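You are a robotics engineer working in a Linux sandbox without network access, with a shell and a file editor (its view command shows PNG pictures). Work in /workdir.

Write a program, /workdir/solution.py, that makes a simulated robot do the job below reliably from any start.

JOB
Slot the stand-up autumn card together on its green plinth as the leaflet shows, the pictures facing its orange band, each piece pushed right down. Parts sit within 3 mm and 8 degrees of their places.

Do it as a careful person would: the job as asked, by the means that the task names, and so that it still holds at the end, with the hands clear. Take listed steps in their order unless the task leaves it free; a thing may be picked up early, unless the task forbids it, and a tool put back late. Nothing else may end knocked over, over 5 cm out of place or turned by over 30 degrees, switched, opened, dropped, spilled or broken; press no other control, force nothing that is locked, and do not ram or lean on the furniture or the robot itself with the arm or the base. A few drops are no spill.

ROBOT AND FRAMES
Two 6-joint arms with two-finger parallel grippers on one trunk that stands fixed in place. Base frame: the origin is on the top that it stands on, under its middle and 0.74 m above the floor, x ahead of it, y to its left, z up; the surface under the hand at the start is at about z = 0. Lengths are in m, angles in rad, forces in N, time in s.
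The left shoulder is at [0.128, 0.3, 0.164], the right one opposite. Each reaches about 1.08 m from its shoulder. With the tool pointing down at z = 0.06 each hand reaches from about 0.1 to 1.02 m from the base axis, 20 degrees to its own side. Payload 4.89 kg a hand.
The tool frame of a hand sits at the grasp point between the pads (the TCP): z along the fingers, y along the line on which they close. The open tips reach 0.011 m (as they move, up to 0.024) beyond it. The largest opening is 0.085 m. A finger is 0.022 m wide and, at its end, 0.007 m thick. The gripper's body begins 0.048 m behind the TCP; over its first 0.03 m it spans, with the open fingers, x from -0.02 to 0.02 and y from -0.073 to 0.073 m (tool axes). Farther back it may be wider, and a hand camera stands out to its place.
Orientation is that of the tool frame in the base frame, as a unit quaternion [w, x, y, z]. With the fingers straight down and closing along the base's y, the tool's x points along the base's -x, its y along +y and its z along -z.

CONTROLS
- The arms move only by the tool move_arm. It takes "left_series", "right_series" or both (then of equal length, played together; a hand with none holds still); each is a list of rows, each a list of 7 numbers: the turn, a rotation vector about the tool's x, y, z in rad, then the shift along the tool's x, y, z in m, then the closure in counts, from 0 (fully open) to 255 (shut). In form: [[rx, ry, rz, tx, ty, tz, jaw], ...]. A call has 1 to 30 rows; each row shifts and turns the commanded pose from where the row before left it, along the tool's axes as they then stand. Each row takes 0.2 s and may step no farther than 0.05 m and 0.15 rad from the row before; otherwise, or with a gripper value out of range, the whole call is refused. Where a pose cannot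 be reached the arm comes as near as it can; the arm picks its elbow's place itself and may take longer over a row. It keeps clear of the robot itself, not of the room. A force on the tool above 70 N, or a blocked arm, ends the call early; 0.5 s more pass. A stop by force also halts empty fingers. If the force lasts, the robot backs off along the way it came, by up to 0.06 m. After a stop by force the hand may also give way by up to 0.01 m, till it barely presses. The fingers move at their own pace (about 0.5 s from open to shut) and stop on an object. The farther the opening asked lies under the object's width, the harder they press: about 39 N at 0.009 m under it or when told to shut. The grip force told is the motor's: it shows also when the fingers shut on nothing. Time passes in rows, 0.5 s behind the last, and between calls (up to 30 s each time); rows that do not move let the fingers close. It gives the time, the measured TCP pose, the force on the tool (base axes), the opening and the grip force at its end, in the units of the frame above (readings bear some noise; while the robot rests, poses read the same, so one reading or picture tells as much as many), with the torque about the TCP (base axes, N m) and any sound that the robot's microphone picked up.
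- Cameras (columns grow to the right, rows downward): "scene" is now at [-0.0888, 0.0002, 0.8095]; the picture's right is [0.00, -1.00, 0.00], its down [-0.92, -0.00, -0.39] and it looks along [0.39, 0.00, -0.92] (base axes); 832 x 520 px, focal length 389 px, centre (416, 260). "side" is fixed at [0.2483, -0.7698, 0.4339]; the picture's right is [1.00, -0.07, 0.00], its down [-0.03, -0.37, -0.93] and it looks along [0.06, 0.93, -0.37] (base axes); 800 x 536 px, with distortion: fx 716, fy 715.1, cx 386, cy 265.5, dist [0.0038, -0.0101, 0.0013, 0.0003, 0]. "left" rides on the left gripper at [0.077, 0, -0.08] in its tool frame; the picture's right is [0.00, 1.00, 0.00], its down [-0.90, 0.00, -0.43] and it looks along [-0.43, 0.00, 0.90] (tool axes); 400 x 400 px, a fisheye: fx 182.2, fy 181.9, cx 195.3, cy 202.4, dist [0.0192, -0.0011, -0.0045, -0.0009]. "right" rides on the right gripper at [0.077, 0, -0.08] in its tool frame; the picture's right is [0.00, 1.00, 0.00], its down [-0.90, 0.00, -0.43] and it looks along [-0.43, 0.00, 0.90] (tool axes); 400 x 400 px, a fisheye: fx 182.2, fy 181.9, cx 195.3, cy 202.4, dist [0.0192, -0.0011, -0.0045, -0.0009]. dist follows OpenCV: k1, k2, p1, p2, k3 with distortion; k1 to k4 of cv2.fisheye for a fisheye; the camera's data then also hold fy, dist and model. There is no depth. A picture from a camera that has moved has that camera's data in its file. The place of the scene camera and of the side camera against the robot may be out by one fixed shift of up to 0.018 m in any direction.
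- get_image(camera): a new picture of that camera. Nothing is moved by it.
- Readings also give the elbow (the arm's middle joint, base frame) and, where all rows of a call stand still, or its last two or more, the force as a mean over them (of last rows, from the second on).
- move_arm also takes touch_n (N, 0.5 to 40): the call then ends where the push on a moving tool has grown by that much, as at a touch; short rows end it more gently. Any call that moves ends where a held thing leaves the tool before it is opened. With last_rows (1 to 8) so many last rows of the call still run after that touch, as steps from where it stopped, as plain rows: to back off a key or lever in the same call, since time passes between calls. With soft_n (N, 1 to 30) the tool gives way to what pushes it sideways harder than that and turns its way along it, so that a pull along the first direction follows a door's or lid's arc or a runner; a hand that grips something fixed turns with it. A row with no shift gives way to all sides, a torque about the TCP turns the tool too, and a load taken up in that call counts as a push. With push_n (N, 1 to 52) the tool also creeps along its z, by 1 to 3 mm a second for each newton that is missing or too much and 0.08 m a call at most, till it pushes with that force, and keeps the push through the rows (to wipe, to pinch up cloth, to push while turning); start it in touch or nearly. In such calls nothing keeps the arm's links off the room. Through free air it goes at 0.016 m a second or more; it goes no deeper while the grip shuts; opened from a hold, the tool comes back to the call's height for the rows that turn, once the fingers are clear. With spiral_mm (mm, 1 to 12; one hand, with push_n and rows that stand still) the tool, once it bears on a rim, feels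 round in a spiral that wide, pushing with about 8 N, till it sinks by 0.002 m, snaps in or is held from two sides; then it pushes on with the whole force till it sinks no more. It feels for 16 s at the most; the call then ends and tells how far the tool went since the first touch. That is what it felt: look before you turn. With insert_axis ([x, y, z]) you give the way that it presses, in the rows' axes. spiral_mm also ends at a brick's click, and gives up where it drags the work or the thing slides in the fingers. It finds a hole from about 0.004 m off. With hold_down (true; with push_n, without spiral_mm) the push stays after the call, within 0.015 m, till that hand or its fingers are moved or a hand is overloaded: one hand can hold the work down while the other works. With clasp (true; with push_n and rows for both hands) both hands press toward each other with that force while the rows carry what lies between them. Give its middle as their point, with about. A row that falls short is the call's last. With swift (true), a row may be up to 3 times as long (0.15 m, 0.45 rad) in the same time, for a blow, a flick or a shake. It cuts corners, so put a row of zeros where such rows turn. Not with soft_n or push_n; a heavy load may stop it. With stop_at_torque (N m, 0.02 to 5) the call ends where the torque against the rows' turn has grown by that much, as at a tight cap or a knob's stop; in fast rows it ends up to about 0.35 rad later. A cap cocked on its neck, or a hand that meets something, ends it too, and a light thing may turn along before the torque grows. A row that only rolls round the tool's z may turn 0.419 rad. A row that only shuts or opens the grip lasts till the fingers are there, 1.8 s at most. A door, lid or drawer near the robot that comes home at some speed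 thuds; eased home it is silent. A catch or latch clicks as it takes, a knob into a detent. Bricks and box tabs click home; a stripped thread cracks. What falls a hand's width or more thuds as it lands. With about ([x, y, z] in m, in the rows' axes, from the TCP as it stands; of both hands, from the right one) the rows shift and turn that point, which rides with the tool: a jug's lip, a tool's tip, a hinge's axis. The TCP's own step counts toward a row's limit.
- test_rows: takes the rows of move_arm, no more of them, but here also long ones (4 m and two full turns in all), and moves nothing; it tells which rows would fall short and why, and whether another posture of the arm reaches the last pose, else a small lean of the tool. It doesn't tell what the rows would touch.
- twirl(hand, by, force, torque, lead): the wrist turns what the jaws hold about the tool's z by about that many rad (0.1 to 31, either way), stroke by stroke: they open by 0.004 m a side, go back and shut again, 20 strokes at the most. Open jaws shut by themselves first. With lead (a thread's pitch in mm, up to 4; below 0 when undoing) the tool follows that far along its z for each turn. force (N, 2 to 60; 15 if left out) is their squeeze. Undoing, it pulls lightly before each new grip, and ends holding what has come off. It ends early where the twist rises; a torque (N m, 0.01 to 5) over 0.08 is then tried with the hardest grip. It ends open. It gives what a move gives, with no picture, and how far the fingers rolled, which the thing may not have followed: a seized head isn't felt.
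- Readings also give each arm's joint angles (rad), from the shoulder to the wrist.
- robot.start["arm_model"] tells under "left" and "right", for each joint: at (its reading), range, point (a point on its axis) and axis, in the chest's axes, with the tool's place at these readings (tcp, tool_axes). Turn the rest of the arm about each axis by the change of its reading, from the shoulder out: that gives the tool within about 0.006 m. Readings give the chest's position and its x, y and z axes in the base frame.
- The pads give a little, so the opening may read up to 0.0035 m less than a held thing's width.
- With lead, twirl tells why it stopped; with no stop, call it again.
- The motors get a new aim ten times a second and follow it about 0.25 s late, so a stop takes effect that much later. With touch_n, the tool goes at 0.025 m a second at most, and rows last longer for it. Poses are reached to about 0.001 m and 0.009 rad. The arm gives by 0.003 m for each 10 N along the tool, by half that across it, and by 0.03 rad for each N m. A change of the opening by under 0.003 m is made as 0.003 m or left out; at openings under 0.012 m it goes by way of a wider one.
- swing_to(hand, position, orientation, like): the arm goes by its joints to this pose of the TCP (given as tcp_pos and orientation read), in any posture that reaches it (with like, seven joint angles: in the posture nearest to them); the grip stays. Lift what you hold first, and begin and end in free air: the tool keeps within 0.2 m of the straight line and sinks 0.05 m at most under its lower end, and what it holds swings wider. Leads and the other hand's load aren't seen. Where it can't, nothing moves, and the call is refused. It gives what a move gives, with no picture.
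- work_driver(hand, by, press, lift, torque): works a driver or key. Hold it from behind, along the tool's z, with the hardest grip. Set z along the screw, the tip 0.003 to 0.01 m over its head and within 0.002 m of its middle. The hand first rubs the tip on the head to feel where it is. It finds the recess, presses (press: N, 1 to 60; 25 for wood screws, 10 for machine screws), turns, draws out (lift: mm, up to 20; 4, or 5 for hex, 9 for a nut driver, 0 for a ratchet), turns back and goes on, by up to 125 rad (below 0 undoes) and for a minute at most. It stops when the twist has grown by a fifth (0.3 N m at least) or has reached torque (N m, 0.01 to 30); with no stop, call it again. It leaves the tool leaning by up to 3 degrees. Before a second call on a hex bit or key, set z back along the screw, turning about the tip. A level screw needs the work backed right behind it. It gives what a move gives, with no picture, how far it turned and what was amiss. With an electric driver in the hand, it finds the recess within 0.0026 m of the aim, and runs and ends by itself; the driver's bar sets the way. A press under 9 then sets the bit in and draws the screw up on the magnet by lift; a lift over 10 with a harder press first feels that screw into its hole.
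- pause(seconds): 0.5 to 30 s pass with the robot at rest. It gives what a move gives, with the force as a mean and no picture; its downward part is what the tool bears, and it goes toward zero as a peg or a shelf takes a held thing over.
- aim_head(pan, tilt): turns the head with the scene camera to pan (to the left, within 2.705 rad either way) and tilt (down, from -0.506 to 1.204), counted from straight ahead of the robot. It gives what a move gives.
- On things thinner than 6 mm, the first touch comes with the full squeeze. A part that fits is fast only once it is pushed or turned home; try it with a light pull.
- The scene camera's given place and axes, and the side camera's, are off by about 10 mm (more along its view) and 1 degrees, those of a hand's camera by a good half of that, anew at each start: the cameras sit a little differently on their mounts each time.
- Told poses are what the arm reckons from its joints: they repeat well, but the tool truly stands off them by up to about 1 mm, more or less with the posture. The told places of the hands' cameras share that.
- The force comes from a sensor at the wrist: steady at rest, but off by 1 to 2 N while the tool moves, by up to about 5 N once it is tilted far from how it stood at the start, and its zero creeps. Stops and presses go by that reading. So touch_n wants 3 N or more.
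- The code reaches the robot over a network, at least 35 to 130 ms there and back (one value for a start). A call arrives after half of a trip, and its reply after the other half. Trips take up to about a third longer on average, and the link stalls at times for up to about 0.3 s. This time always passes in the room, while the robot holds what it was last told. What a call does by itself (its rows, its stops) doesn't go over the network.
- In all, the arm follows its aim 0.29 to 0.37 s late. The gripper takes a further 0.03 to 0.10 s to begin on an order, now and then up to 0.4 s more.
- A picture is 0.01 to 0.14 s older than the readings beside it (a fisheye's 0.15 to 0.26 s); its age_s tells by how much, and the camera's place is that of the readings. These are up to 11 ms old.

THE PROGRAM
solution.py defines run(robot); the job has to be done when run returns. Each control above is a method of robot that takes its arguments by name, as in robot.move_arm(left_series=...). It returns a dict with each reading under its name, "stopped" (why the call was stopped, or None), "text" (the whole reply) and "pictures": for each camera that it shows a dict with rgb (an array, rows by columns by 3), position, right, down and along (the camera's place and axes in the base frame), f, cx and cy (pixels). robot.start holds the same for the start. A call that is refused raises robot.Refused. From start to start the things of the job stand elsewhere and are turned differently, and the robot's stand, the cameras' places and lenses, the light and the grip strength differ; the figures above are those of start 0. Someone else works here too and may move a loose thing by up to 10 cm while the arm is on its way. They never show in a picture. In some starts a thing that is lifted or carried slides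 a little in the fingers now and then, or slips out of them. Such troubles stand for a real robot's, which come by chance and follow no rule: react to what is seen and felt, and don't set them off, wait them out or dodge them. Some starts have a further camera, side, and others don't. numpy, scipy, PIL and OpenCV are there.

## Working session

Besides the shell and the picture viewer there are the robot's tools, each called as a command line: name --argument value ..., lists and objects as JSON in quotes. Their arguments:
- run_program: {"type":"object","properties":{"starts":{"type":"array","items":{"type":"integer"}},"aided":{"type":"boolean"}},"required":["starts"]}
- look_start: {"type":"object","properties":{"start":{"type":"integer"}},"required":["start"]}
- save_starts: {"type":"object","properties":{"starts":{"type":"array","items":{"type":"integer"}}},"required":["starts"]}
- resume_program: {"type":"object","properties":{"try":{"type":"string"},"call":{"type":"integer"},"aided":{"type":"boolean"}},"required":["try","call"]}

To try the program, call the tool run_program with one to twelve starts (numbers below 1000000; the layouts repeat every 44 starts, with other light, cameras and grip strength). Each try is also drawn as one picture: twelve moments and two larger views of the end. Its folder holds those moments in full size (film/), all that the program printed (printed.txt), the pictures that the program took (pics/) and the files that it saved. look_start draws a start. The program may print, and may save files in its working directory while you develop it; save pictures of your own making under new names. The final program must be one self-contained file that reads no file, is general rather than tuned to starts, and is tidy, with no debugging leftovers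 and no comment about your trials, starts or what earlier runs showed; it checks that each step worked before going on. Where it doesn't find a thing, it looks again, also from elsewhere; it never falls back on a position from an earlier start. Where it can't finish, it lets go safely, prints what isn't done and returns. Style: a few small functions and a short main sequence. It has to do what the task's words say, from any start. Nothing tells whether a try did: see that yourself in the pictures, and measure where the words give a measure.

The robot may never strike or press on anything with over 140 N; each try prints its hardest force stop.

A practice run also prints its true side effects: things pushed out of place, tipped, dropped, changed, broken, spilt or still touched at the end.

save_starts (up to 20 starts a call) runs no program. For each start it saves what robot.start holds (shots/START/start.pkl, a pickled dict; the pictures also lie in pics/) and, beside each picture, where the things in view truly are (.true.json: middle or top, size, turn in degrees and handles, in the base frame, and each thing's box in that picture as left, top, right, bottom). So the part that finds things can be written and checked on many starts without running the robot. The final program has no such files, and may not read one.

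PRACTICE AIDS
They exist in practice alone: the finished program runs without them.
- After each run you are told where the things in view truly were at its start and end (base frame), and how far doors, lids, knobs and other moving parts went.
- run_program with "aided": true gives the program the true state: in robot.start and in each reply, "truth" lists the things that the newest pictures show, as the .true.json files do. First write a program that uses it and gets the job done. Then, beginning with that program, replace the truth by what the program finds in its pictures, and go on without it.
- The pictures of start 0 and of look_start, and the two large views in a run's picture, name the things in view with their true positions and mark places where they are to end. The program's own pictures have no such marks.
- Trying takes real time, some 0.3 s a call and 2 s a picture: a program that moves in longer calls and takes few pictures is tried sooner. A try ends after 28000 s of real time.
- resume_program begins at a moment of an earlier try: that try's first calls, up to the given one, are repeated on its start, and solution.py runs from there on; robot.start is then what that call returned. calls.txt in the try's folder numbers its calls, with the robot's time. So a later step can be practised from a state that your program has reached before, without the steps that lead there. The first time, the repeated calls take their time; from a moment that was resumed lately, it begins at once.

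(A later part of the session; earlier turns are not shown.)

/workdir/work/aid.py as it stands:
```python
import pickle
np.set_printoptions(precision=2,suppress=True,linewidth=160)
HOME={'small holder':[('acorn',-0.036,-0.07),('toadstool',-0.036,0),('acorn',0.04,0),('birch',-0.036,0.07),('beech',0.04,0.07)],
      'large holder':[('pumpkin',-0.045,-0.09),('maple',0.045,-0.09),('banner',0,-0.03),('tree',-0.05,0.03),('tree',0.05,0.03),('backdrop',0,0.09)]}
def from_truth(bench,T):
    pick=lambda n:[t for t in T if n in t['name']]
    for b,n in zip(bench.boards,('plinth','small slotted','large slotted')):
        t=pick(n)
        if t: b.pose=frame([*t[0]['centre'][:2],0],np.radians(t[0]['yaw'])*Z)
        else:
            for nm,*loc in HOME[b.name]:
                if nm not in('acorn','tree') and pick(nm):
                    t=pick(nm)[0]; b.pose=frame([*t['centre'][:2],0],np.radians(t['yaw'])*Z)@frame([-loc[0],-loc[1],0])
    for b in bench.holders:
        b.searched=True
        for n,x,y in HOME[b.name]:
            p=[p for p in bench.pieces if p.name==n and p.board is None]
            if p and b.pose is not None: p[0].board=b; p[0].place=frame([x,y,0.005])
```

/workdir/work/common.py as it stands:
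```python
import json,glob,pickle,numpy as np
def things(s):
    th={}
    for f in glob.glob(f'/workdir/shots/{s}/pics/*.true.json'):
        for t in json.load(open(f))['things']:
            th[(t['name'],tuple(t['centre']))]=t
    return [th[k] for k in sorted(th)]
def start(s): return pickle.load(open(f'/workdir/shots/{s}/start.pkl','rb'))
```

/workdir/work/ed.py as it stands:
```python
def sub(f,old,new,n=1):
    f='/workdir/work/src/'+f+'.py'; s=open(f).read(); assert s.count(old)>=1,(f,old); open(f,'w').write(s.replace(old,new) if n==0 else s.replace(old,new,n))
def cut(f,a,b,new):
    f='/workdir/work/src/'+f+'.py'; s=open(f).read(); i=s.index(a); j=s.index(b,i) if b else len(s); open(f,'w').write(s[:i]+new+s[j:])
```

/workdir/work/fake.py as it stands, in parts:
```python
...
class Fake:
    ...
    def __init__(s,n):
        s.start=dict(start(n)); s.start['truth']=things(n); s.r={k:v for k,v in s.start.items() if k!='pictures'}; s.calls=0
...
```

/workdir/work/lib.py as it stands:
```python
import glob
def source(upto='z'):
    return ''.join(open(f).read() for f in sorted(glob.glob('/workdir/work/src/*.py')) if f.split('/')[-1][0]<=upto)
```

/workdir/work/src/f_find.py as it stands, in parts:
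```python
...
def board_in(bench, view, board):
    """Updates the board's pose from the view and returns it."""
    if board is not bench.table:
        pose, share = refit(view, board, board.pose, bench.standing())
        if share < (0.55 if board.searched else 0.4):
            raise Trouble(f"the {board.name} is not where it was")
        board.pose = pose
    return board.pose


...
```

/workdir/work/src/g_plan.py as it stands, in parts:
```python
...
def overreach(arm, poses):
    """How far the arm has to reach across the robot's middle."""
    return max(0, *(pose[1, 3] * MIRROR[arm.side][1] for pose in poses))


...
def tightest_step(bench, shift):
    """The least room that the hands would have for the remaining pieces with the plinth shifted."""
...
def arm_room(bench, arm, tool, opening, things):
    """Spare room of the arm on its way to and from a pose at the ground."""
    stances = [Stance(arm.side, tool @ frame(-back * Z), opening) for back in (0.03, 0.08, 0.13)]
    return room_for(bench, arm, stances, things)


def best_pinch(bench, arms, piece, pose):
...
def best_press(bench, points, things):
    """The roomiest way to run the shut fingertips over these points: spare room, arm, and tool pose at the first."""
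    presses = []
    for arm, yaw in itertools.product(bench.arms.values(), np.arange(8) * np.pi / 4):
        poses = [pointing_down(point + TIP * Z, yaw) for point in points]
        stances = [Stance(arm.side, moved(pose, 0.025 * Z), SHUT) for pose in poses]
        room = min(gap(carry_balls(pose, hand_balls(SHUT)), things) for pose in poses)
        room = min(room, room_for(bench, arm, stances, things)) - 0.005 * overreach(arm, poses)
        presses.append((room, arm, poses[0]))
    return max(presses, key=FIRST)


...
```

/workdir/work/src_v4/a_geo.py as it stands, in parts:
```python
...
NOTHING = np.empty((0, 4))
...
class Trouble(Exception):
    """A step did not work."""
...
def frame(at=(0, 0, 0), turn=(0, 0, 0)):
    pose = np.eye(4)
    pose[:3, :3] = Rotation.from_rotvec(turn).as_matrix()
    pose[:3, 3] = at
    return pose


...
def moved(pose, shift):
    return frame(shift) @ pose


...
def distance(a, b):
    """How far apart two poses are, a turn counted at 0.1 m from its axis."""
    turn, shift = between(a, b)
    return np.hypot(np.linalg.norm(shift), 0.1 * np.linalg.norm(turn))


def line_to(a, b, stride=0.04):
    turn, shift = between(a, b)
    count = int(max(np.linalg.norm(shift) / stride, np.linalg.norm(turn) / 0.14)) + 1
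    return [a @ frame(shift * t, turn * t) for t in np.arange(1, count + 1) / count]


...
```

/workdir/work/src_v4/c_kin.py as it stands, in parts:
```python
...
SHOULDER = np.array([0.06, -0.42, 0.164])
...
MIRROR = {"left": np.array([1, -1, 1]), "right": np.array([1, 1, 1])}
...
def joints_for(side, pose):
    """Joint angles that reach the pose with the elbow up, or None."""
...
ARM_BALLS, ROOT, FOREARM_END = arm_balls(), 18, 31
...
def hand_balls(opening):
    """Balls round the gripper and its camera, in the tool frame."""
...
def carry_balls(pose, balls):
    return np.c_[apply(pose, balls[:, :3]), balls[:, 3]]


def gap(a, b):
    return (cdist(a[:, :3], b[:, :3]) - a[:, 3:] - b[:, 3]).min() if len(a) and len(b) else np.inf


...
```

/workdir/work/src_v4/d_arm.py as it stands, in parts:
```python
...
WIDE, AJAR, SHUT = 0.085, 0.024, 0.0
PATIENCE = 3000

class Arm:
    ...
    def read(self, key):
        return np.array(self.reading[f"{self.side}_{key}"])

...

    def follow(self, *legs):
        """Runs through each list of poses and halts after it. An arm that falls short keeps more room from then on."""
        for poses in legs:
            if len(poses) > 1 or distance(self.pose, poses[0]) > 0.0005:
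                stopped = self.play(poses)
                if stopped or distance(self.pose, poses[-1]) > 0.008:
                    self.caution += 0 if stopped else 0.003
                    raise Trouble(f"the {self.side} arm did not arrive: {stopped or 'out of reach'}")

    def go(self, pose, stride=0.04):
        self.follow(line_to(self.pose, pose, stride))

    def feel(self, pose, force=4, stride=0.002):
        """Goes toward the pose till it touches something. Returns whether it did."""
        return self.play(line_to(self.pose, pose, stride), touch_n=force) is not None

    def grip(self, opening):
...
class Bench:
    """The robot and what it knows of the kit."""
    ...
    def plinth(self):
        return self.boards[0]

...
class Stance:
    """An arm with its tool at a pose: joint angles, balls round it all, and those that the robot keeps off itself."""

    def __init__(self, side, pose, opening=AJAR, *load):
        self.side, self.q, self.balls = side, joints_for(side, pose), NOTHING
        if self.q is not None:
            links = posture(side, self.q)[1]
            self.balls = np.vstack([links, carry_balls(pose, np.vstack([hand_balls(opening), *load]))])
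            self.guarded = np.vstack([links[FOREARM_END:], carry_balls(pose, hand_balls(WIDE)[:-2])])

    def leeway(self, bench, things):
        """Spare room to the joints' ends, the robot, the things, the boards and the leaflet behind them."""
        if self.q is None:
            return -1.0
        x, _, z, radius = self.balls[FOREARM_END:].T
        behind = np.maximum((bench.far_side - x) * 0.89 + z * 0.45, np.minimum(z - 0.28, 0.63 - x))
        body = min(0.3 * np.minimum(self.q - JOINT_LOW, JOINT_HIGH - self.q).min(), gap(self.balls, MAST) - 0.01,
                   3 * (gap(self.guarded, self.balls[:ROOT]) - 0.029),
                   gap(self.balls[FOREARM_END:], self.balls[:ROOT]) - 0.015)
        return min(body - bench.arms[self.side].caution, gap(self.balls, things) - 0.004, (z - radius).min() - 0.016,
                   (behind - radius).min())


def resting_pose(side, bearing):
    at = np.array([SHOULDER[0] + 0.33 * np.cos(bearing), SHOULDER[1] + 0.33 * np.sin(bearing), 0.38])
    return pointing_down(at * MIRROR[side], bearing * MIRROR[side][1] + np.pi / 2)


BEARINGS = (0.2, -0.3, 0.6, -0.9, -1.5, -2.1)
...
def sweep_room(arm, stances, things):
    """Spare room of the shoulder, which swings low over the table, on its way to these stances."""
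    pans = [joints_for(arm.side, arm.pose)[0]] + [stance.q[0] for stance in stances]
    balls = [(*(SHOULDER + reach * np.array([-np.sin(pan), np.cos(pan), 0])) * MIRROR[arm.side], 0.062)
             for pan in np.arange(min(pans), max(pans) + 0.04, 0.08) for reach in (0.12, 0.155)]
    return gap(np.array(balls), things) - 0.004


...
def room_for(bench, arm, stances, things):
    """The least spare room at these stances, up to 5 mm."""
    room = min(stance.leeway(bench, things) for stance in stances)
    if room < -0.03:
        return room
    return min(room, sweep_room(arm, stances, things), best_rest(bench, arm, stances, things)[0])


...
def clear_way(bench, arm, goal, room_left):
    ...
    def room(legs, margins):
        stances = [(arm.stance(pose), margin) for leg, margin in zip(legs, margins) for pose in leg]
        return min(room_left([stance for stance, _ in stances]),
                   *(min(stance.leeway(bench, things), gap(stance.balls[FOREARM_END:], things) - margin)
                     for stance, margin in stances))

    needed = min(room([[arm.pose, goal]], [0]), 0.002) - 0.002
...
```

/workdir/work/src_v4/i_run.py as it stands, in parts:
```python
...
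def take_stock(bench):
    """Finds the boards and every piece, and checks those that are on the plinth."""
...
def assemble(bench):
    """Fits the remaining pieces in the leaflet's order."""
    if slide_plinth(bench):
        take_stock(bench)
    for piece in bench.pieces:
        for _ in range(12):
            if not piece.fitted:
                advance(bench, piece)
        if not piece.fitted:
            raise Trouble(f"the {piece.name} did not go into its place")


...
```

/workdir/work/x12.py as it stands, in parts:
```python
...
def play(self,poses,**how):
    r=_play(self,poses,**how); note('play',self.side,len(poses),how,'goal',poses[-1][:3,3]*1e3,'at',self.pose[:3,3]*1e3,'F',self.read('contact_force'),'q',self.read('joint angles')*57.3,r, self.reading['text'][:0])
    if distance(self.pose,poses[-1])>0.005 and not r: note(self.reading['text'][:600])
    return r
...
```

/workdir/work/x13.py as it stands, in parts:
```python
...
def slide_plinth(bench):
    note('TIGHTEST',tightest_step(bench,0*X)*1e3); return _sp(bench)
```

```bash
cd /workdir/work; python - <<'E'
from ed import *
sub('d_arm','''    balls = [(*(SHOULDER + reach * np.array([-np.sin(pan), np.cos(pan), 0])) * MIRROR[arm.side], 0.062)
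             for pan in np.arange(min(pans), max(pans) + 0.04, 0.08) for reach in (0.12, 0.155)]
''','''    balls = [(*(SHOULDER + [-reach * np.sin(pan), reach * np.cos(pan), -low]) * MIRROR[arm.side], radius)
             for pan in np.arange(min(pans), max(pans) + 0.04, 0.08) for reach in (0.12, 0.158)
             for low, radius in ((0, 0.06), (0.03, 0.047))]
''')
sub('d_arm','''        return min(room_left([stance for stance, _ in stances]),
                   *(min(stance.leeway(bench, things), gap(stance.balls[FOREARM_END:], things) - margin)
                     for stance, margin in stances))
''','''        passed = [stance for stance, _ in stances]
        return min(room_left(passed), sweep_room(arm, passed, things),
                   *(min(stance.leeway(bench, things), gap(stance.balls[FOREARM_END:], things) - margin)
                     for stance, margin in stances))
''')
sub('d_arm','''[stance.q[0] for stance in stances]
''','''[stance.q[0] for stance in stances if stance.q is not None]
''')
sub('d_arm','''    def __init__(self, side, pose, opening=AJAR, *load):
        self.side, self.q, self.balls = side, joints_for(side, pose), NOTHING
''','''    def __init__(self, side, pose, opening=AJAR, load=NOTHING, floor=0.016):
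        self.side, self.floor, self.q, self.balls = side, floor, joints_for(side, pose), NOTHING
''')
sub('d_arm','np.vstack([hand_balls(opening), *load])','np.vstack([hand_balls(opening), load])')
sub('d_arm','''        return min(body - bench.arms[self.side].caution, gap(self.balls, things) - 0.004, (z - radius).min() - 0.016,
                   (behind - radius).min())
''','''        return min(body - bench.arms[self.side].caution, gap(self.balls, things) - 0.004,
                   (z - radius).min() - self.floor, (behind - radius).min())
''')
cut('d_arm','    def follow(self','    def go(self','''    def check_reach(self, pose):
        """An arm that falls short of a pose keeps more room from then on."""
        if distance(self.pose, pose) > 0.008:
            self.caution += 0.003
            raise Trouble(f"the {self.side} arm fell short")

    def follow(self, *legs):
        """Runs through each list of poses and halts after it."""
        for poses in legs:
            if len(poses) > 1 or distance(self.pose, poses[0]) > 0.0005:
                if stopped := self.play(poses):
                    raise Trouble(f"the {self.side} arm {stopped}")
                self.check_reach(poses[-1])

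''')
sub('d_arm','''        return self.play(line_to(self.pose, pose, stride), touch_n=force) is not None
''','''        touched = self.play(line_to(self.pose, pose, stride), touch_n=force) is not None
        if not touched:
            self.check_reach(pose)
        return touched
''')
sub('d_arm','PATIENCE = 3000','PATIENCE = 6000')
sub('g_plan','''    stances = [Stance(arm.side, tool @ frame(-back * Z), opening) for back in (0.03, 0.08, 0.13)]
    return room_for(bench, arm, stances, things)
''','''    stances = [Stance(arm.side, tool @ frame(-back * Z), opening) for back in (0.03, 0.08, 0.13)]
    lowest = Stance(arm.side, tool @ frame(0.008 * Z), opening, floor=-np.inf)
    return min(room_for(bench, arm, stances, things), lowest.leeway(bench, NOTHING))
''')
cut('g_plan','''        stances = [Stance(arm.side, moved(pose, 0.025 * Z), SHUT)''','''        presses.append''','''        room = min(min(gap(carry_balls(pose, hand_balls(SHUT)), things), arm_room(bench, arm, pose, SHUT, things))
                   for pose in poses) - 0.005 * overreach(arm, poses)
''')
sub('f_find','''        if share < (0.55 if board.searched else 0.4):
''','''        shifted = board is bench.plinth and distance(pose, board.pose) > 0.005
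        if share < (0.88 if shifted else 0.55 if board.searched else 0.4):
''')
sub('i_run','''    if slide_plinth(bench):
        take_stock(bench)
''','''    for _ in range(4):
        if not slide_plinth(bench):
            break
        take_stock(bench)
''')
E
grep -n "Stance(" src/*.py | cut -c1-150; cat > t41.py <<'E'
import sys; sys.path.insert(0,'/workdir/work')
from fake import *
from lib import source
G_={}; exec(source('z'),G_); exec(open('/workdir/work/aid.py').read(),G_); globals().update({k:v for k,v in G_.items() if k[0]!='_'}); G_['note']=lambda *a:print('   ',*a)
import time
for n in map(int,sys.argv[1:]):
    b=Bench(Fake(n)); from_truth(b,things(n))
    if any(bd.pose is None for bd in b.boards): print(n,'no pose'); continue
    for a in b.arms.values():
        a.calibrated=True; P=resting_pose(a.side,BEARINGS[0]); a.reading={a.side+'_tcp_pos':P[:3,3],a.side+'_orientation':Rotation.from_matrix(P[:3,:3]).as_quat()[[3,0,1,2]]}
    t=tightest_step(b,0*X)
    if t<0.004:
        print(n,round(t*1e3,1),b.plinth.pose[:2,3]); t0=time.time()
        G_['drag']=lambda b,arm,pose,shift,f:print('    drag',arm.side,pose[:3,3],np.degrees(joints_for(arm.side,pose)).round(),shift,time.time()-t0); G_['TIGHT']=0.0; slide_plinth(b)
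E
(python t41.py $(seq 0 21) > /tmp/a.out &); python t41.py $(seq 22 43); sleep 8; cat /tmp/a.out
```

```text
src/d_arm.py:29:        return Stance(self.side, pose, self.opening, self.load)
src/d_arm.py:163:RESTING = {side: [Stance(side, resting_pose(side, bearing), WIDE) for bearing in BEARINGS] for side in MIRROR}
src/g_plan.py:21:    stances = [Stance(arm.side, moved(end @ grip, up * Z)) for end in ends for up in (0, 0.07, 0.14)]
src/g_plan.py:113:    stances = [Stance(arm.side, tool @ frame(-back * Z), opening) for back in (0.03, 0.08, 0.13)]
src/g_plan.py:114:    lowest = Stance(arm.side, tool @ frame(0.008 * Z), opening, floor=-np.inf)
src/g_plan.py:140:            stances = [Stance(arm.side, pose @ hold @ frame(-back * Z), WIDE)
26 -15.3 [ 0.19 -0.05]
    SLIDE 5.0 [40.  0.  0.]
    drag right [ 0.24 -0.05  0.04] [ 45.   6. 135. 141.  90.  45.] [0.04 0.   0.  ] 2.212517738342285
30 -1.4 [0.28 0.08]
    SLIDE -1.3841563944209994 False
0 -3.7 [0.21 0.01]
    SLIDE 5.0 [40.  0.  0.]
    drag left [0.26 0.01 0.04] [ 47.  12. 128. 140.  90.  47.] [0.04 0.   0.  ] 2.0449256896972656
1 -21.2 [0.23 0.35]
    SLIDE -8.272245976887787 [80.  0.  0.]
    drag left [0.29 0.35 0.04] [-17. -27. 159. 132.  90. -17.] [0.08 0.   0.  ] 6.28261661529541
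4 0.5 [0.18 0.04]
10 1.5 [0.23 0.01]
16 1.5 [0.23 0.06]
18 3.6 [0.33 0.47]
```

```bash
cd /workdir/work; ls; wc -l src/*; cat t41.py
```

```text
a.png
aid.py
avg.png
b.png
base.py
build.py
cal1.py
cal2.py
cal6.pkl
cam.py
common.py
dd.py
e033.txt
e1.py
e2.py
e3.py
ed.py
exp1.py
exp2.py
exp3.py
exp4.py
exp5.py
exp6.py
exp7.py
exp8.py
fake.py
feas.py
final.py
fit.py
good_033.py
gt016.pkl
kin.py
lib.py
loose1.py
loose2.py
meas.py
montage.py
off.py
probe.py
run1.py
run2.py
scene0.png
scene1.png
scene2.png
scene3.png
side0.png
side1.png
side2.png
side3.png
sil.py
smoke.py
spy.py
src
src_v1
src_v2
src_v3
src_v4
t1.py
t10.py
t11.py
t12.py
t13.py
t14.py
t15.py
t16.py
t17.py
t18.py
t19.py
t2.py
t20.py
t21.py
t22.py
t23.py
t24.py
t25.py
t26.py
t27.py
t28.py
t29.py
t3.py
t30.py
t31.py
t32.py
t33.py
t34.py
t35.py
t36.py
t37.py
t38.py
t39.py
t4.py
t40.py
t41.py
t5.py
t6.py
t7.py
t8.py
t9.py
x1.py
x10.py
x11.py
x12.py
x13.py
x2.py
x3.py
x4.py
x5.py
x6.py
x7.py
x8.py
x9.py
   94 src/a_geo.py
  105 src/b_kit.py
   96 src/c_kin.py
  264 src/d_arm.py
  248 src/e_see.py
  216 src/f_find.py
  228 src/f_loose.py
  176 src/g_plan.py
  294 src/h_fit.py
   92 src/i_run.py
 1813 total
import sys; sys.path.insert(0,'/workdir/work')
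from fake import *
from lib import source
G_={}; exec(source('z'),G_); exec(open('/workdir/work/aid.py').read(),G_); globals().update({k:v for k,v in G_.items() if k[0]!='_'}); G_['note']=lambda *a:print('   ',*a)
import time
for n in map(int,sys.argv[1:]):
    b=Bench(Fake(n)); from_truth(b,things(n))
    if any(bd.pose is None for bd in b.boards): print(n,'no pose'); continue
    for a in b.arms.values():
        a.calibrated=True; P=resting_pose(a.side,BEARINGS[0]); a.reading={a.side+'_tcp_pos':P[:3,3],a.side+'_orientation':Rotation.from_matrix(P[:3,:3]).as_quat()[[3,0,1,2]]}
    t=tightest_step(b,0*X)
    if t<0.004:
        print(n,round(t*1e3,1),b.plinth.pose[:2,3]); t0=time.time()
        G_['drag']=lambda b,arm,pose,shift,f:print('    drag',arm.side,pose[:3,3],np.degrees(joints_for(arm.side,pose)).round(),shift,time.time()-t0); G_['TIGHT']=0.0; slide_plinth(b)
```

```bash
cd /workdir/work; cat src/g_plan.py
```

```text
# ---------------------------------------------------------------- planning

LEANS = (0, 0.15, -0.15, 0.3, -0.3, 0.45, -0.45, 0.6, -0.6)
ROOMY, TIGHT = 0.005, -0.005
SPARE, SQUEEZE = 0.012, 0.011


def depth_of(piece):
    """How far below its top the fingertips take a piece."""
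    return min(0.022, 0.47 * piece.height)


def top_grip(piece, flip, lean=0):
    return pointing_down((piece.height - depth_of(piece)) * Z, flip, lean) @ frame(-TIP * Z)


def grip_room(bench, arm, grip, ends, things):
    """Spare room of the arm as it lifts the piece from each of these poses."""
    stances = [Stance(arm.side, moved(end @ grip, up * Z)) for end in ends for up in (0, 0.07, 0.14)]
    return room_for(bench, arm, stances, things)


def overreach(arm, poses):
    """How far the arm has to reach across the robot's middle."""
    return max(0, *(pose[1, 3] * MIRROR[arm.side][1] for pose in poses))


def best_grip(bench, piece, ends):
    """The easiest way to hold the piece by its top at all these poses: spare room, arm, and tool pose on the piece."""
    things, best = bench.standing(but=piece), (-np.inf, None, None)
    ways = itertools.product(LEANS, [arm for arm in bench.arms.values() if arm.calibrated], (0, np.pi))
    for lean, arm, flip in sorted(ways, key=lambda way: abs(way[0]) + 2 * overreach(way[1], ends)):
        room = grip_room(bench, arm, top_grip(piece, flip, lean), ends, things)
        if room > best[0] + 0.0005:
            best = (room, arm, top_grip(piece, flip, lean))
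        if room >= ROOMY:
            break
    return best


def pair_up(bench):
    """Lets like pieces swap their goals where that leaves the hands more room."""
    for a, b in itertools.combinations([piece for piece in bench.pieces if piece.board in bench.holders], 2):
        if a.name == b.name:
            straight, crossed = (min(best_grip(bench, piece, [piece.pose, bench.plinth.pose @ other.goal])[0]
                                     for piece, other in zip((a, b), order)) for order in ((a, b), (b, a)))
            if crossed > straight + 0.001:
                a.board, a.place, b.board, b.place = b.board, b.place, a.board, a.place


def tightest_step(bench, shift):
    """The least room that the hands would have for the remaining pieces with the plinth shifted."""
    trial, rooms = copy.copy(bench), [ROOMY]
    trial.boards, trial.pieces = copy.deepcopy((bench.boards, bench.pieces))
    trial.plinth.pose = moved(trial.plinth.pose, shift)
    pair_up(trial)
    for piece in trial.pieces:
        if not piece.fitted:
            start = [piece.pose] if piece.board in trial.holders else []
            rooms.append(best_grip(trial, piece, start + [trial.plinth.pose @ piece.goal])[0])
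            piece.board, piece.place = trial.plinth, piece.goal
    return min(rooms)


def free_groove(bench, arm, piece, hold):
    """A holder and a free place in it where the arm can stand the piece so that it can be fitted from there."""
    things, goal = bench.standing(but=piece), bench.plinth.pose @ piece.goal
    places = [(holder, place) for holder in bench.holders for turn in (0, np.pi)
              for place in groove_places(holder, piece, turn, 0.015, 0.01)]
    for holder, place in sorted(places, key=lambda spot: distance(spot[0].pose @ spot[1] @ hold, arm.pose)):
        pose = holder.pose @ place
        if (gap(carry_balls(pose, piece.balls), things) > 0.008 and grip_room(bench, arm, hold, [pose], things) > 0.002
                and best_grip(bench, piece, [pose, goal])[0] > 0):
            return holder, place
    return None


def pinches(piece):
    """Ways to take a lying piece by its edges, as (width, tool pose on the piece)."""
    xs = piece.rim[np.abs(piece.rim[:, 2] - 0.64 * piece.height) < 0.011, 0]
    spots = [(((xs.min() + xs.max()) / 2, 0, 0.64 * piece.height), X, np.ptp(xs))]
    if piece.name == "banner":
        spots = [((x, 0, piece.height / 2), Z, piece.height) for x in (-0.055, 0.055)]
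    for (at, across, width), side, flip in itertools.product(spots, (Y, -Y), (1, -1)):
        if width + SPARE < WIDE:
            yield width, axes_frame(at, np.cross(flip * across, side), side) @ frame((THICK / 2 - tip_reach(width)) * Z)


def onward_grips(bench, arm, piece):
    """The grips with which the arm can stand the piece at its place or in a groove, the most upright first."""
    things, goal = bench.standing(but=piece), bench.plinth.pose @ piece.goal
    for lean, flip in itertools.product(LEANS, (0, np.pi)):
        grip = top_grip(piece, flip, lean)
        if grip_room(bench, arm, grip, [goal], things) > 0 or free_groove(bench, arm, piece, grip):
            yield grip


def givers(bench, piece):
    """The arms whose partner could take the piece over and go on with it."""
    return [arm for arm in bench.arms.values() if any(True for _ in onward_grips(bench, bench.other(arm), piece))]


def hand_room(bench, tool, opening, things):
    """Spare room of a hand whose fingertips may touch the ground, up to 10 mm."""
    hand = carry_balls(tool @ frame(-0.002 * Z), hand_balls(opening))
    return min(gap(hand, things), bench.clearance(hand), 0.01)


def arm_room(bench, arm, tool, opening, things):
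    """Spare room of the arm on its way to and from a pose at the ground."""
    stances = [Stance(arm.side, tool @ frame(-back * Z), opening) for back in (0.03, 0.08, 0.13)]
    lowest = Stance(arm.side, tool @ frame(0.008 * Z), opening, floor=-np.inf)
    return min(room_for(bench, arm, stances, things), lowest.leeway(bench, NOTHING))


def best_pinch(bench, arms, piece, pose):
    """The roomiest way to pinch the piece at this pose: spare room, arm, width, and tool pose on the piece."""
    things, best = bench.standing(but=piece), (-np.inf, None, None, None)
    for width, grip in pinches(piece):
        tool = pose @ grip
        room = hand_room(bench, tool, width + SPARE, things)
        if tool[2, 2] < -0.7 and room > best[0]:
            for arm in arms:
                spare = min(room, arm_room(bench, arm, tool, width + SPARE, things)) - 0.005 * overreach(arm, [tool])
                best = max(best, (spare, arm, width, grip), key=FIRST)
    return best


def meeting(bench, giver):
    """Where in the air the pinched piece can be passed on: its pose there and the other hand's grip."""
    taker, inward, things = bench.other(giver), MIRROR[giver.side][1] * Y, bench.standing()
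    pinching = carry_balls(giver.hold, hand_balls(giver.opening + SQUEEZE))
    for grip in onward_grips(bench, taker, giver.piece):
        for slope, yaw in itertools.product((0.9, 0.7, 1.1), (0, 0.4, -0.4)):
            up, ahead = np.cos(slope) * Z + np.sin(slope) * inward, np.cos(slope) * inward - np.sin(slope) * Z
            along = np.cross(ahead, up) * np.sign(giver.hold[1, 2])
            pose = frame((0.32, 0, 0.24), yaw * Z) @ axes_frame(0 * X, along, up)
            stances = [Stance(arm.side, pose @ hold @ frame(-back * Z), WIDE)
                       for arm, hold in ((giver, giver.hold), (taker, grip)) for back in (0, 0.08)]
            if (min(stance.leeway(bench, things) for stance in stances) > 0.01
                    and gap(pinching, carry_balls(grip, hand_balls(AJAR))) > -0.005):
                return pose, grip
    raise Trouble(f"the {giver.piece.name} cannot be passed to the {taker.side} hand")


def best_press(bench, points, things):
    """The roomiest way to run the shut fingertips over these points: spare room, arm, and tool pose at the first."""
    presses = []
    for arm, yaw in itertools.product(bench.arms.values(), np.arange(8) * np.pi / 4):
        poses = [pointing_down(point + TIP * Z, yaw) for point in points]
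        room = min(min(gap(carry_balls(pose, hand_balls(SHUT)), things), arm_room(bench, arm, pose, SHUT, things))
                   for pose in poses) - 0.005 * overreach(arm, poses)
        presses.append((room, arm, poses[0]))
    return max(presses, key=FIRST)


def best_drag(bench, arms, piece):
    """How to drag a loose piece to where it can be pinched: the arm, its pose on the piece, and the shift."""
    things, centre, drags = bench.standing(but=piece), apply(piece.pose, piece.centre), []
    start = gap(carry_balls(piece.pose, piece.balls), things)
    for length, bearing in itertools.product((0.03, 0.055, 0.08), np.arange(16) * np.pi / 8):
        way = np.array([np.cos(bearing), np.sin(bearing), 0])
        shifts = np.outer(np.linspace(0, length, 5), way)
        path = settled(bench, piece, np.array([moved(laid_flat(piece, piece.pose, way), shift) for shift in shifts]))
        free = min(gap(carry_balls(moved(piece.pose, shift), piece.balls), things) for shift in shifts) - min(start, 0)
        if free > -0.003 and path[:, 2, 3].max() < path[0, 2, 3] + 0.003:
            room, arm, pose = best_press(bench, centre + shifts[::2], things)
            merit = 3 * min(room, 0) + max(best_pinch(bench, arms, piece, path[-1])[0], -0.03) - 0.02 * length
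            merit += 0.1 * min(gap(carry_balls(path[-1], piece.balls), things), 0.06)
            if room > -0.012 and centre[0] + shifts[-1, 0] < bench.far_side:
                drags.append((merit, arm, pose, shifts[-1]))
    if not drags:
        raise Trouble(f"the {piece.name} lies hemmed in")
    return max(drags, key=FIRST)[1:]
```

```bash
cd /workdir/work; cat src/a_geo.py src/b_kit.py src/c_kin.py
```

```text
"""Slots the stand-up autumn card together on its plinth, in the order of the leaflet."""
import copy
import functools
import itertools
import operator

import cv2
import numpy as np
from scipy.ndimage import gaussian_filter, gaussian_filter1d
from scipy.optimize import differential_evolution, least_squares
from scipy.spatial.distance import cdist
from scipy.spatial.transform import Rotation

X, Y, Z = np.eye(3)
NOTHING = np.empty((0, 4))
FIRST = operator.itemgetter(0)


class Trouble(Exception):
    """A step did not work."""


# ---------------------------------------------------------------- poses (4 x 4 matrices)

def frame(at=(0, 0, 0), turn=(0, 0, 0)):
    pose = np.eye(4)
    pose[:3, :3] = Rotation.from_rotvec(turn).as_matrix()
    pose[:3, 3] = at
    return pose


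def frames(at, turns):
    poses = np.tile(np.eye(4), (len(at), 1, 1))
    poses[:, :3, :3], poses[:, :3, 3] = turns.as_matrix(), at
    return poses


def axes_frame(at, x, z):
    pose = np.eye(4)
    pose[:3] = np.stack([x, np.cross(z, x), z, at], 1)
    return pose


def moved(pose, shift):
    return frame(shift) @ pose


def apply(pose, points):
    """The points carried along by a pose, or by each of a stack of poses."""
    return points @ np.swapaxes(pose[..., :3, :3], -1, -2) + (pose[:3, 3] if pose.ndim == 2 else pose[:, None, :3, 3])


def between(a, b):
    """Turn and shift that lead from pose a to pose b, in the axes of a."""
    step = np.linalg.inv(a) @ b
    return Rotation.from_matrix(step[:3, :3]).as_rotvec(), step[:3, 3]


def distance(a, b):
    """How far apart two poses are, a turn counted at 0.1 m from its axis."""
    turn, shift = between(a, b)
    return np.hypot(np.linalg.norm(shift), 0.1 * np.linalg.norm(turn))


def line_to(a, b, stride=0.04):
    turn, shift = between(a, b)
    count = int(max(np.linalg.norm(shift) / stride, np.linalg.norm(turn) / 0.14)) + 1
    return [a @ frame(shift * t, turn * t) for t in np.arange(1, count + 1) / count]


def dot(a, b):
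    return np.einsum("...i,...i", a, b)


def norm(v):
    return np.sqrt(dot(v, v))


def unit(v):
    return v / (norm(v)[..., None] + 1e-12)


def few(rows, count):
    return rows[::max(1, len(rows) // count)]


def in_parts(function, rows, size=10000):
    """The function of many rows, worked out part by part to save memory."""
    return np.concatenate([function(rows[first:first + size]) for first in range(0, len(rows), size)])


def pointing_down(at, yaw=0.0, pitch=0.0):
    return frame(at, yaw * Z) @ frame(turn=(np.pi + pitch) * Y)



# ---------------------------------------------------------------- the kit
# Boards and pieces have x to the right, y to the back and z up, seen from their front.

THICK, SEAT, SLOT_DEPTH, GRID = 0.003, 0.004, 0.01, 0.005


def outline(right, left=None):
    """A closed outline (m) from its right and left side, each given from below as x, z, x, z ... (mm)."""
    right, left = (np.reshape(side, (-1, 2)) / 1000 for side in (right, left or right))
    return np.vstack([right, left[::-1] * [-1, 1]])


FOOT = [9, 0, 11, 3, 11, 10, 14, 10, 14, 17.7]
OUTLINES = {
    "acorn": outline(FOOT + [7.7, 17.7, 11.2, 23.7, 12.6, 31, 11.7, 38, 6, 43, 2.5, 44.5, 0.5, 48],
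                     FOOT + [10.8, 17.7, 12.6, 23.7, 12.8, 31, 10.7, 37.5, 5, 43.5, 2, 45]),
    "pumpkin": outline(FOOT + [19, 21.5, 22.3, 27.5, 22.9, 33, 21, 39.5, 16.5, 44, 10, 46, 4, 46, 4, 52.5]),
    "toadstool": outline(FOOT + [6.5, 17.7, 6.5, 30.2, 19.6, 30.2, 19.4, 34, 17.3, 41, 13, 47, 7, 50.8, 2, 52]),
    "birch": outline(FOOT + [4, 17.7, 4, 29, 17.4, 31.7, 23.5, 36.6, 24.7, 41.2, 21, 43, 24, 47, 24, 52, 20, 54, 22, 61,
                             22, 64.3, 17, 64.3, 17, 69.6, 14.2, 73.6, 12.7, 79.5, 10.5, 82, 3.7, 77.5],
                     FOOT + [4, 17.7, 4, 28, 7.7, 28.7, 14, 35.6, 21, 46.3, 24.7, 58, 23, 61.3, 15.2, 59, 15.6, 72,
                             13.7, 73.4, 9, 71.5, 7, 78.5]),
    "maple": outline(FOOT + [4, 17.7, 4, 29.7, 8.2, 28.8, 17, 30.7, 21, 34, 20.6, 38.2, 24.8, 41.3, 28.3, 51.3,
                             21, 56.4, 21, 62.5, 18, 66.4, 16, 76, 14, 77.3, 1, 75],
                     FOOT + [4, 17.7, 4, 32, 6, 34.4, 13, 34.5, 20.7, 37.4, 24.8, 43.6, 25.2, 48.6, 28.3, 58,
                             22.3, 59.6, 20.7, 67.4, 17, 69.3, 12, 74.7, 3.3, 70]),
    "beech": outline(FOOT + [4, 17.7, 4, 35.8, 11, 41.3, 16.3, 49, 17.8, 58, 16, 68.4, 11.2, 75.5, 4, 84],
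                     FOOT + [4, 17.7, 4, 28.5, 6, 28.5, 13.4, 41, 17.3, 52, 17.8, 59, 16, 67.4, 11.4, 74]),
    "backdrop": outline([48, 0, 50, 3, 50, 10, 95, 10, 95, 95, 83.7, 95, 81.7, 92, 81.7, 60, 78.3, 60,
                         78.3, 92, 76.3, 95]),
    "tree": outline([0, 50.6, 1.7, 50.6, 1.7, 3, 3.7, 0, 25, 0, 25, 90, 6, 110, -3, 116],
                    [1.7, 50.6, 1.7, 3, 3.7, 0, 36, 0, 36, 116, 27.7, 116, 25.7, 113, 25.7, 102, 22.3, 102, 22.3, 113,
                     20.3, 116]),
    "banner": outline([76.3, 0, 78.3, 3, 78.3, 12, 81.7, 12, 81.7, 3, 83.7, 0, 98, 0, 93, 15, 98, 30]),
}

# Colours as the mean of log(red / green) and log(green / blue), and their spread. Only the trees' backs are printed.
PLAIN = (0.08, 0.13, 0.02)
TINTS = {"acorn": (0.27, 0.47, 0.22), "pumpkin": (0.48, 0.66, 0.27), "toadstool": (0.52, 0.17, 0.38),
         "birch": (0.18, 0.9, 0.38), "maple": (0.68, 0.2, 0.36), "beech": (-0.15, 0.58, 0.19),
         "backdrop": (0.26, 0.42, 0.04), "tree": (0.06, 0.52, 0.34), "banner": (0.15, 0.13, 0.12)}

# The leaflet's steps: piece, its place on the plinth, its turn there, and the height at which its foot meets its slot.
STEPS = [("acorn", (-0.072, -0.047, SEAT), 0, 0.014), ("acorn", (0.072, -0.047, SEAT), 0, 0.014),
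         ("pumpkin", (-0.026, -0.047, SEAT), 0, 0.014), ("toadstool", (0.026, -0.047, SEAT), 0, 0.014),
         ("birch", (-0.055, -0.01, SEAT), 0, 0.014), ("maple", (0, -0.01, SEAT), 0, 0.014),
         ("beech", (0.055, -0.01, SEAT), 0, 0.014), ("backdrop", (0, 0.043, SEAT), 0, 0.014),
         ("tree", (-0.08, 0.043, 0.014), np.pi / 2, 0.099), ("tree", (0.08, 0.043, 0.014), np.pi / 2, 0.099),
         ("banner", (0, 0.019, 0.104), 0, 0.13)]


class Board:
    """The plinth or a holder: a flat block with slots (x, y, length) along its x."""

    def __init__(self, name, size, top, slots):
        self.name, self.size, self.top, self.slots = name, np.array(size), top, slots
        self.pose, self.searched, self.facing = None, name == "plinth", 0.0
        self.corners = np.array([(x * size[0] / 2, y * size[1] / 2, 0) for x in (-1, 1) for y in (-1, 1)])


class Piece:
    """A cut-out; its origin is at its foot. It stands on a board, at a place in that board's frame."""

    def __init__(self, name, goal, turn, entry):
        self.name, self.goal, self.entry = name, frame(goal, turn * Z), entry
        self.outline = OUTLINES[name]
        self.height = self.outline[:, 1].max()
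        self.board = self.place = self.lost = None
        self.slipped, self.vain_searches = False, 0
        low, high = self.outline.min(0) + 0.004, self.outline.max(0) - 0.004
        xs, zs = (np.linspace(a, b, int((b - a) / 0.012) + 2) for a, b in zip(low, high))
        self.balls = np.array([(x, 0, z, 0.005) for x in xs for z in zs if self.inside(x, z) > -0.003])
        self.face = np.array([(x, 0, z) for x in np.arange(-0.1, 0.1, GRID) for z in np.arange(0, 0.12, GRID)
                              if self.inside(x, z) > 0.0025])
        self.centre = self.face.mean(0)
        self.tints = TINTS[name], TINTS[name] if name == "tree" else PLAIN
        sides = zip(self.outline, np.roll(self.outline, -1, 0) - self.outline)
        self.rim = np.array([(x, 0, z, *unit(np.insert(side, 1, 0))) for corner, side in sides
                             for count in [round(np.linalg.norm(side) / 0.003)] for k in range(count)
                             for x, z in [corner + side * (k + 0.5) / count]])

    def inside(self, x, z):
        """How far the point lies within the outline."""
        return cv2.pointPolygonTest(self.outline.astype(np.float32) * 1000, (x * 1000, z * 1000), True) / 1000

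    @property
    def pose(self):
        return self.board.pose @ self.place

    @property
    def fitted(self):
        return self.place is self.goal

    def leave(self):
        """Notes that the piece is no longer at its place."""
        self.lost, self.board, self.place = self.pose, None, None


def make_boards():
    slots = [(0, 0.043, 0.1006)] + [(x, y, 0.0226) for _, (x, y, _), _, _ in STEPS[:7]]
    return [Board("plinth", (0.21, 0.14), 0.014, slots),
            Board("small holder", (0.156, 0.184), 0.015, [(0, y, 0.146) for y in (-0.07, 0, 0.07)]),
            Board("large holder", (0.23, 0.224), 0.015, [(0, y, 0.22) for y in (-0.09, -0.03, 0.03, 0.09)])]

# ---------------------------------------------------------------- the robot's body

SHOULDER = np.array([0.06, -0.42, 0.164])
UPPER, FORE, OFFSET, WRIST, HAND = 0.425, 0.392, 0.134, 0.1, 0.242
JOINT_LOW = np.array([-2.9, -1.6, 0.25, -1.1, 0.3, -3.02])
JOINT_HIGH = np.array([2.9, 1.9, 2.82, 4.7, 2.85, 3.02])
MIRROR = {"left": np.array([1, -1, 1]), "right": np.array([1, 1, 1])}
TIP = 0.024
LENS = axes_frame([0.077, 0, -0.08], Y, np.array([-0.4305, 0, 0.9026]))


def joints_for(side, pose):
    """Joint angles that reach the pose with the elbow up, or None."""
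    x, z, at = (pose[:3, i] * MIRROR[side] for i in (0, 2, 3))
    wrist = at - HAND * z - SHOULDER
    radius = np.hypot(*wrist[:2])
    if radius <= OFFSET:
        return None
    pan = np.arctan2(wrist[1], wrist[0]) - np.arcsin(OFFSET / radius)
    out, across = np.array([[np.cos(pan), np.sin(pan), 0], [-np.sin(pan), np.cos(pan), 0]])
    link = unit(np.cross(z, across))
    u, v = (wrist - WRIST * link) @ out, (wrist - WRIST * link)[2]
    bend = (u * u + v * v - UPPER ** 2 - FORE ** 2) / (2 * UPPER * FORE)
    if abs(bend) > 1:
        return None
    elbow = np.arccos(bend)
    lift = np.arctan2(u, v) - np.arctan2(FORE * np.sin(elbow), UPPER + FORE * bend)
    return np.array([pan, lift, elbow, lift + elbow + np.arctan2(link[2], link @ out),
                     np.arccos(z @ across), np.arctan2(np.cross(x, link) @ z, -link @ x)])


def rod(a, b, radius, count):
    """A rod as a row of balls (x, y, z, radius)."""
    return np.c_[np.linspace(a, b, count), np.full(count, radius)]


def arm_balls():
    """Balls round shoulder, upper arm, elbow, forearm and wrist, as weights of the arm's six directions."""
    up, across, upper, fore, link, ahead = np.eye(6)
    elbow = UPPER * upper
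    first = elbow + FORE * fore
    second = first + OFFSET * across
    third = second + WRIST * link
    return np.vstack([rod(-0.13 * up, 0.02 * up, 0.065, 4), rod(0.05 * across, 0.155 * across, 0.062, 4),
                      rod(0.138 * across + 0.05 * upper, elbow + 0.138 * across, 0.052, 10),
                      rod(elbow + 0.02 * across, elbow + 0.15 * across, 0.06, 4),
                      rod(elbow + 0.06 * fore, first, 0.042, 9), rod(first - 0.015 * across, second, 0.042, 5),
                      rod(second - 0.01 * link, third, 0.042, 4),
                      rod(third - 0.02 * ahead, third + 0.12 * ahead, 0.042, 5)])


ARM_BALLS, ROOT, FOREARM_END = arm_balls(), 18, 31


def posture(side, q):
    """The tool's pose and the balls round the arm at these joint angles."""
    out, across = np.array([[np.cos(q[0]), np.sin(q[0]), 0], [-np.sin(q[0]), np.cos(q[0]), 0]])
    upper, fore, link, normal = (np.sin(a) * out + np.cos(a) * Z for a in
                                 (q[1], q[1] + q[2], q[1] + q[2] - q[3] + np.pi / 2, q[1] + q[2] - q[3] + np.pi))
    z = np.cos(q[4]) * across + np.sin(q[4]) * normal
    x = -np.cos(q[5]) * link - np.sin(q[5]) * (np.cos(q[4]) * normal - np.sin(q[4]) * across)
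    at = SHOULDER + UPPER * upper + FORE * fore + OFFSET * across + WRIST * link + HAND * z
    centres = SHOULDER + ARM_BALLS[:, :6] @ [Z, across, upper, fore, link, z]
    return axes_frame(*(v * MIRROR[side] for v in (at, x, z))), np.c_[centres * MIRROR[side], ARM_BALLS[:, 6]]


def tip_reach(opening):
    """How far the fingertips stand beyond the tool point at this opening."""
    return TIP - 0.013 * (opening / 0.085) ** 2.5


@functools.cache
def hand_balls(opening):
    """Balls round the gripper and its camera, in the tool frame."""
    half, tip = opening / 2, tip_reach(opening)
    finger = [(x, half + y, tip - z, r) for x in (-0.006, 0.006)
              for y, z, r in ((0.003, 0.005, 0.005), (0.005, 0.016, 0.007), (0.008, 0.03, 0.009))]
    finger += [(0, half + 0.013, tip - 0.046, 0.016), (0, 0.032 + half * 0.55, tip - 0.063, 0.016),
               (0, 0.04 + half * 0.3, -0.065, 0.02)]
    body = [(0, 0, -0.09, 0.042), (0.05, 0, -0.11, 0.02), (0.082, 0, -0.092, 0.025)]
    return np.vstack([finger, np.array(finger) * [1, -1, 1, 1], body])


def carry_balls(pose, balls):
    return np.c_[apply(pose, balls[:, :3]), balls[:, 3]]


def gap(a, b):
    return (cdist(a[:, :3], b[:, :3]) - a[:, 3:] - b[:, 3]).min() if len(a) and len(b) else np.inf


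MAST = np.vstack([rod([0, 0, 0], [0, 0, 0.05], 0.05, 2), rod([-0.1, 0, 0.1], [0.055, 0, 0.1], 0.028, 7),
                  rod([-0.01, 0, 0.12], [-0.15, 0, 0.74], 0.022, 24),
                  rod([-0.11, -0.05, 0.81], [-0.11, 0.05, 0.81], 0.06, 3)])
```

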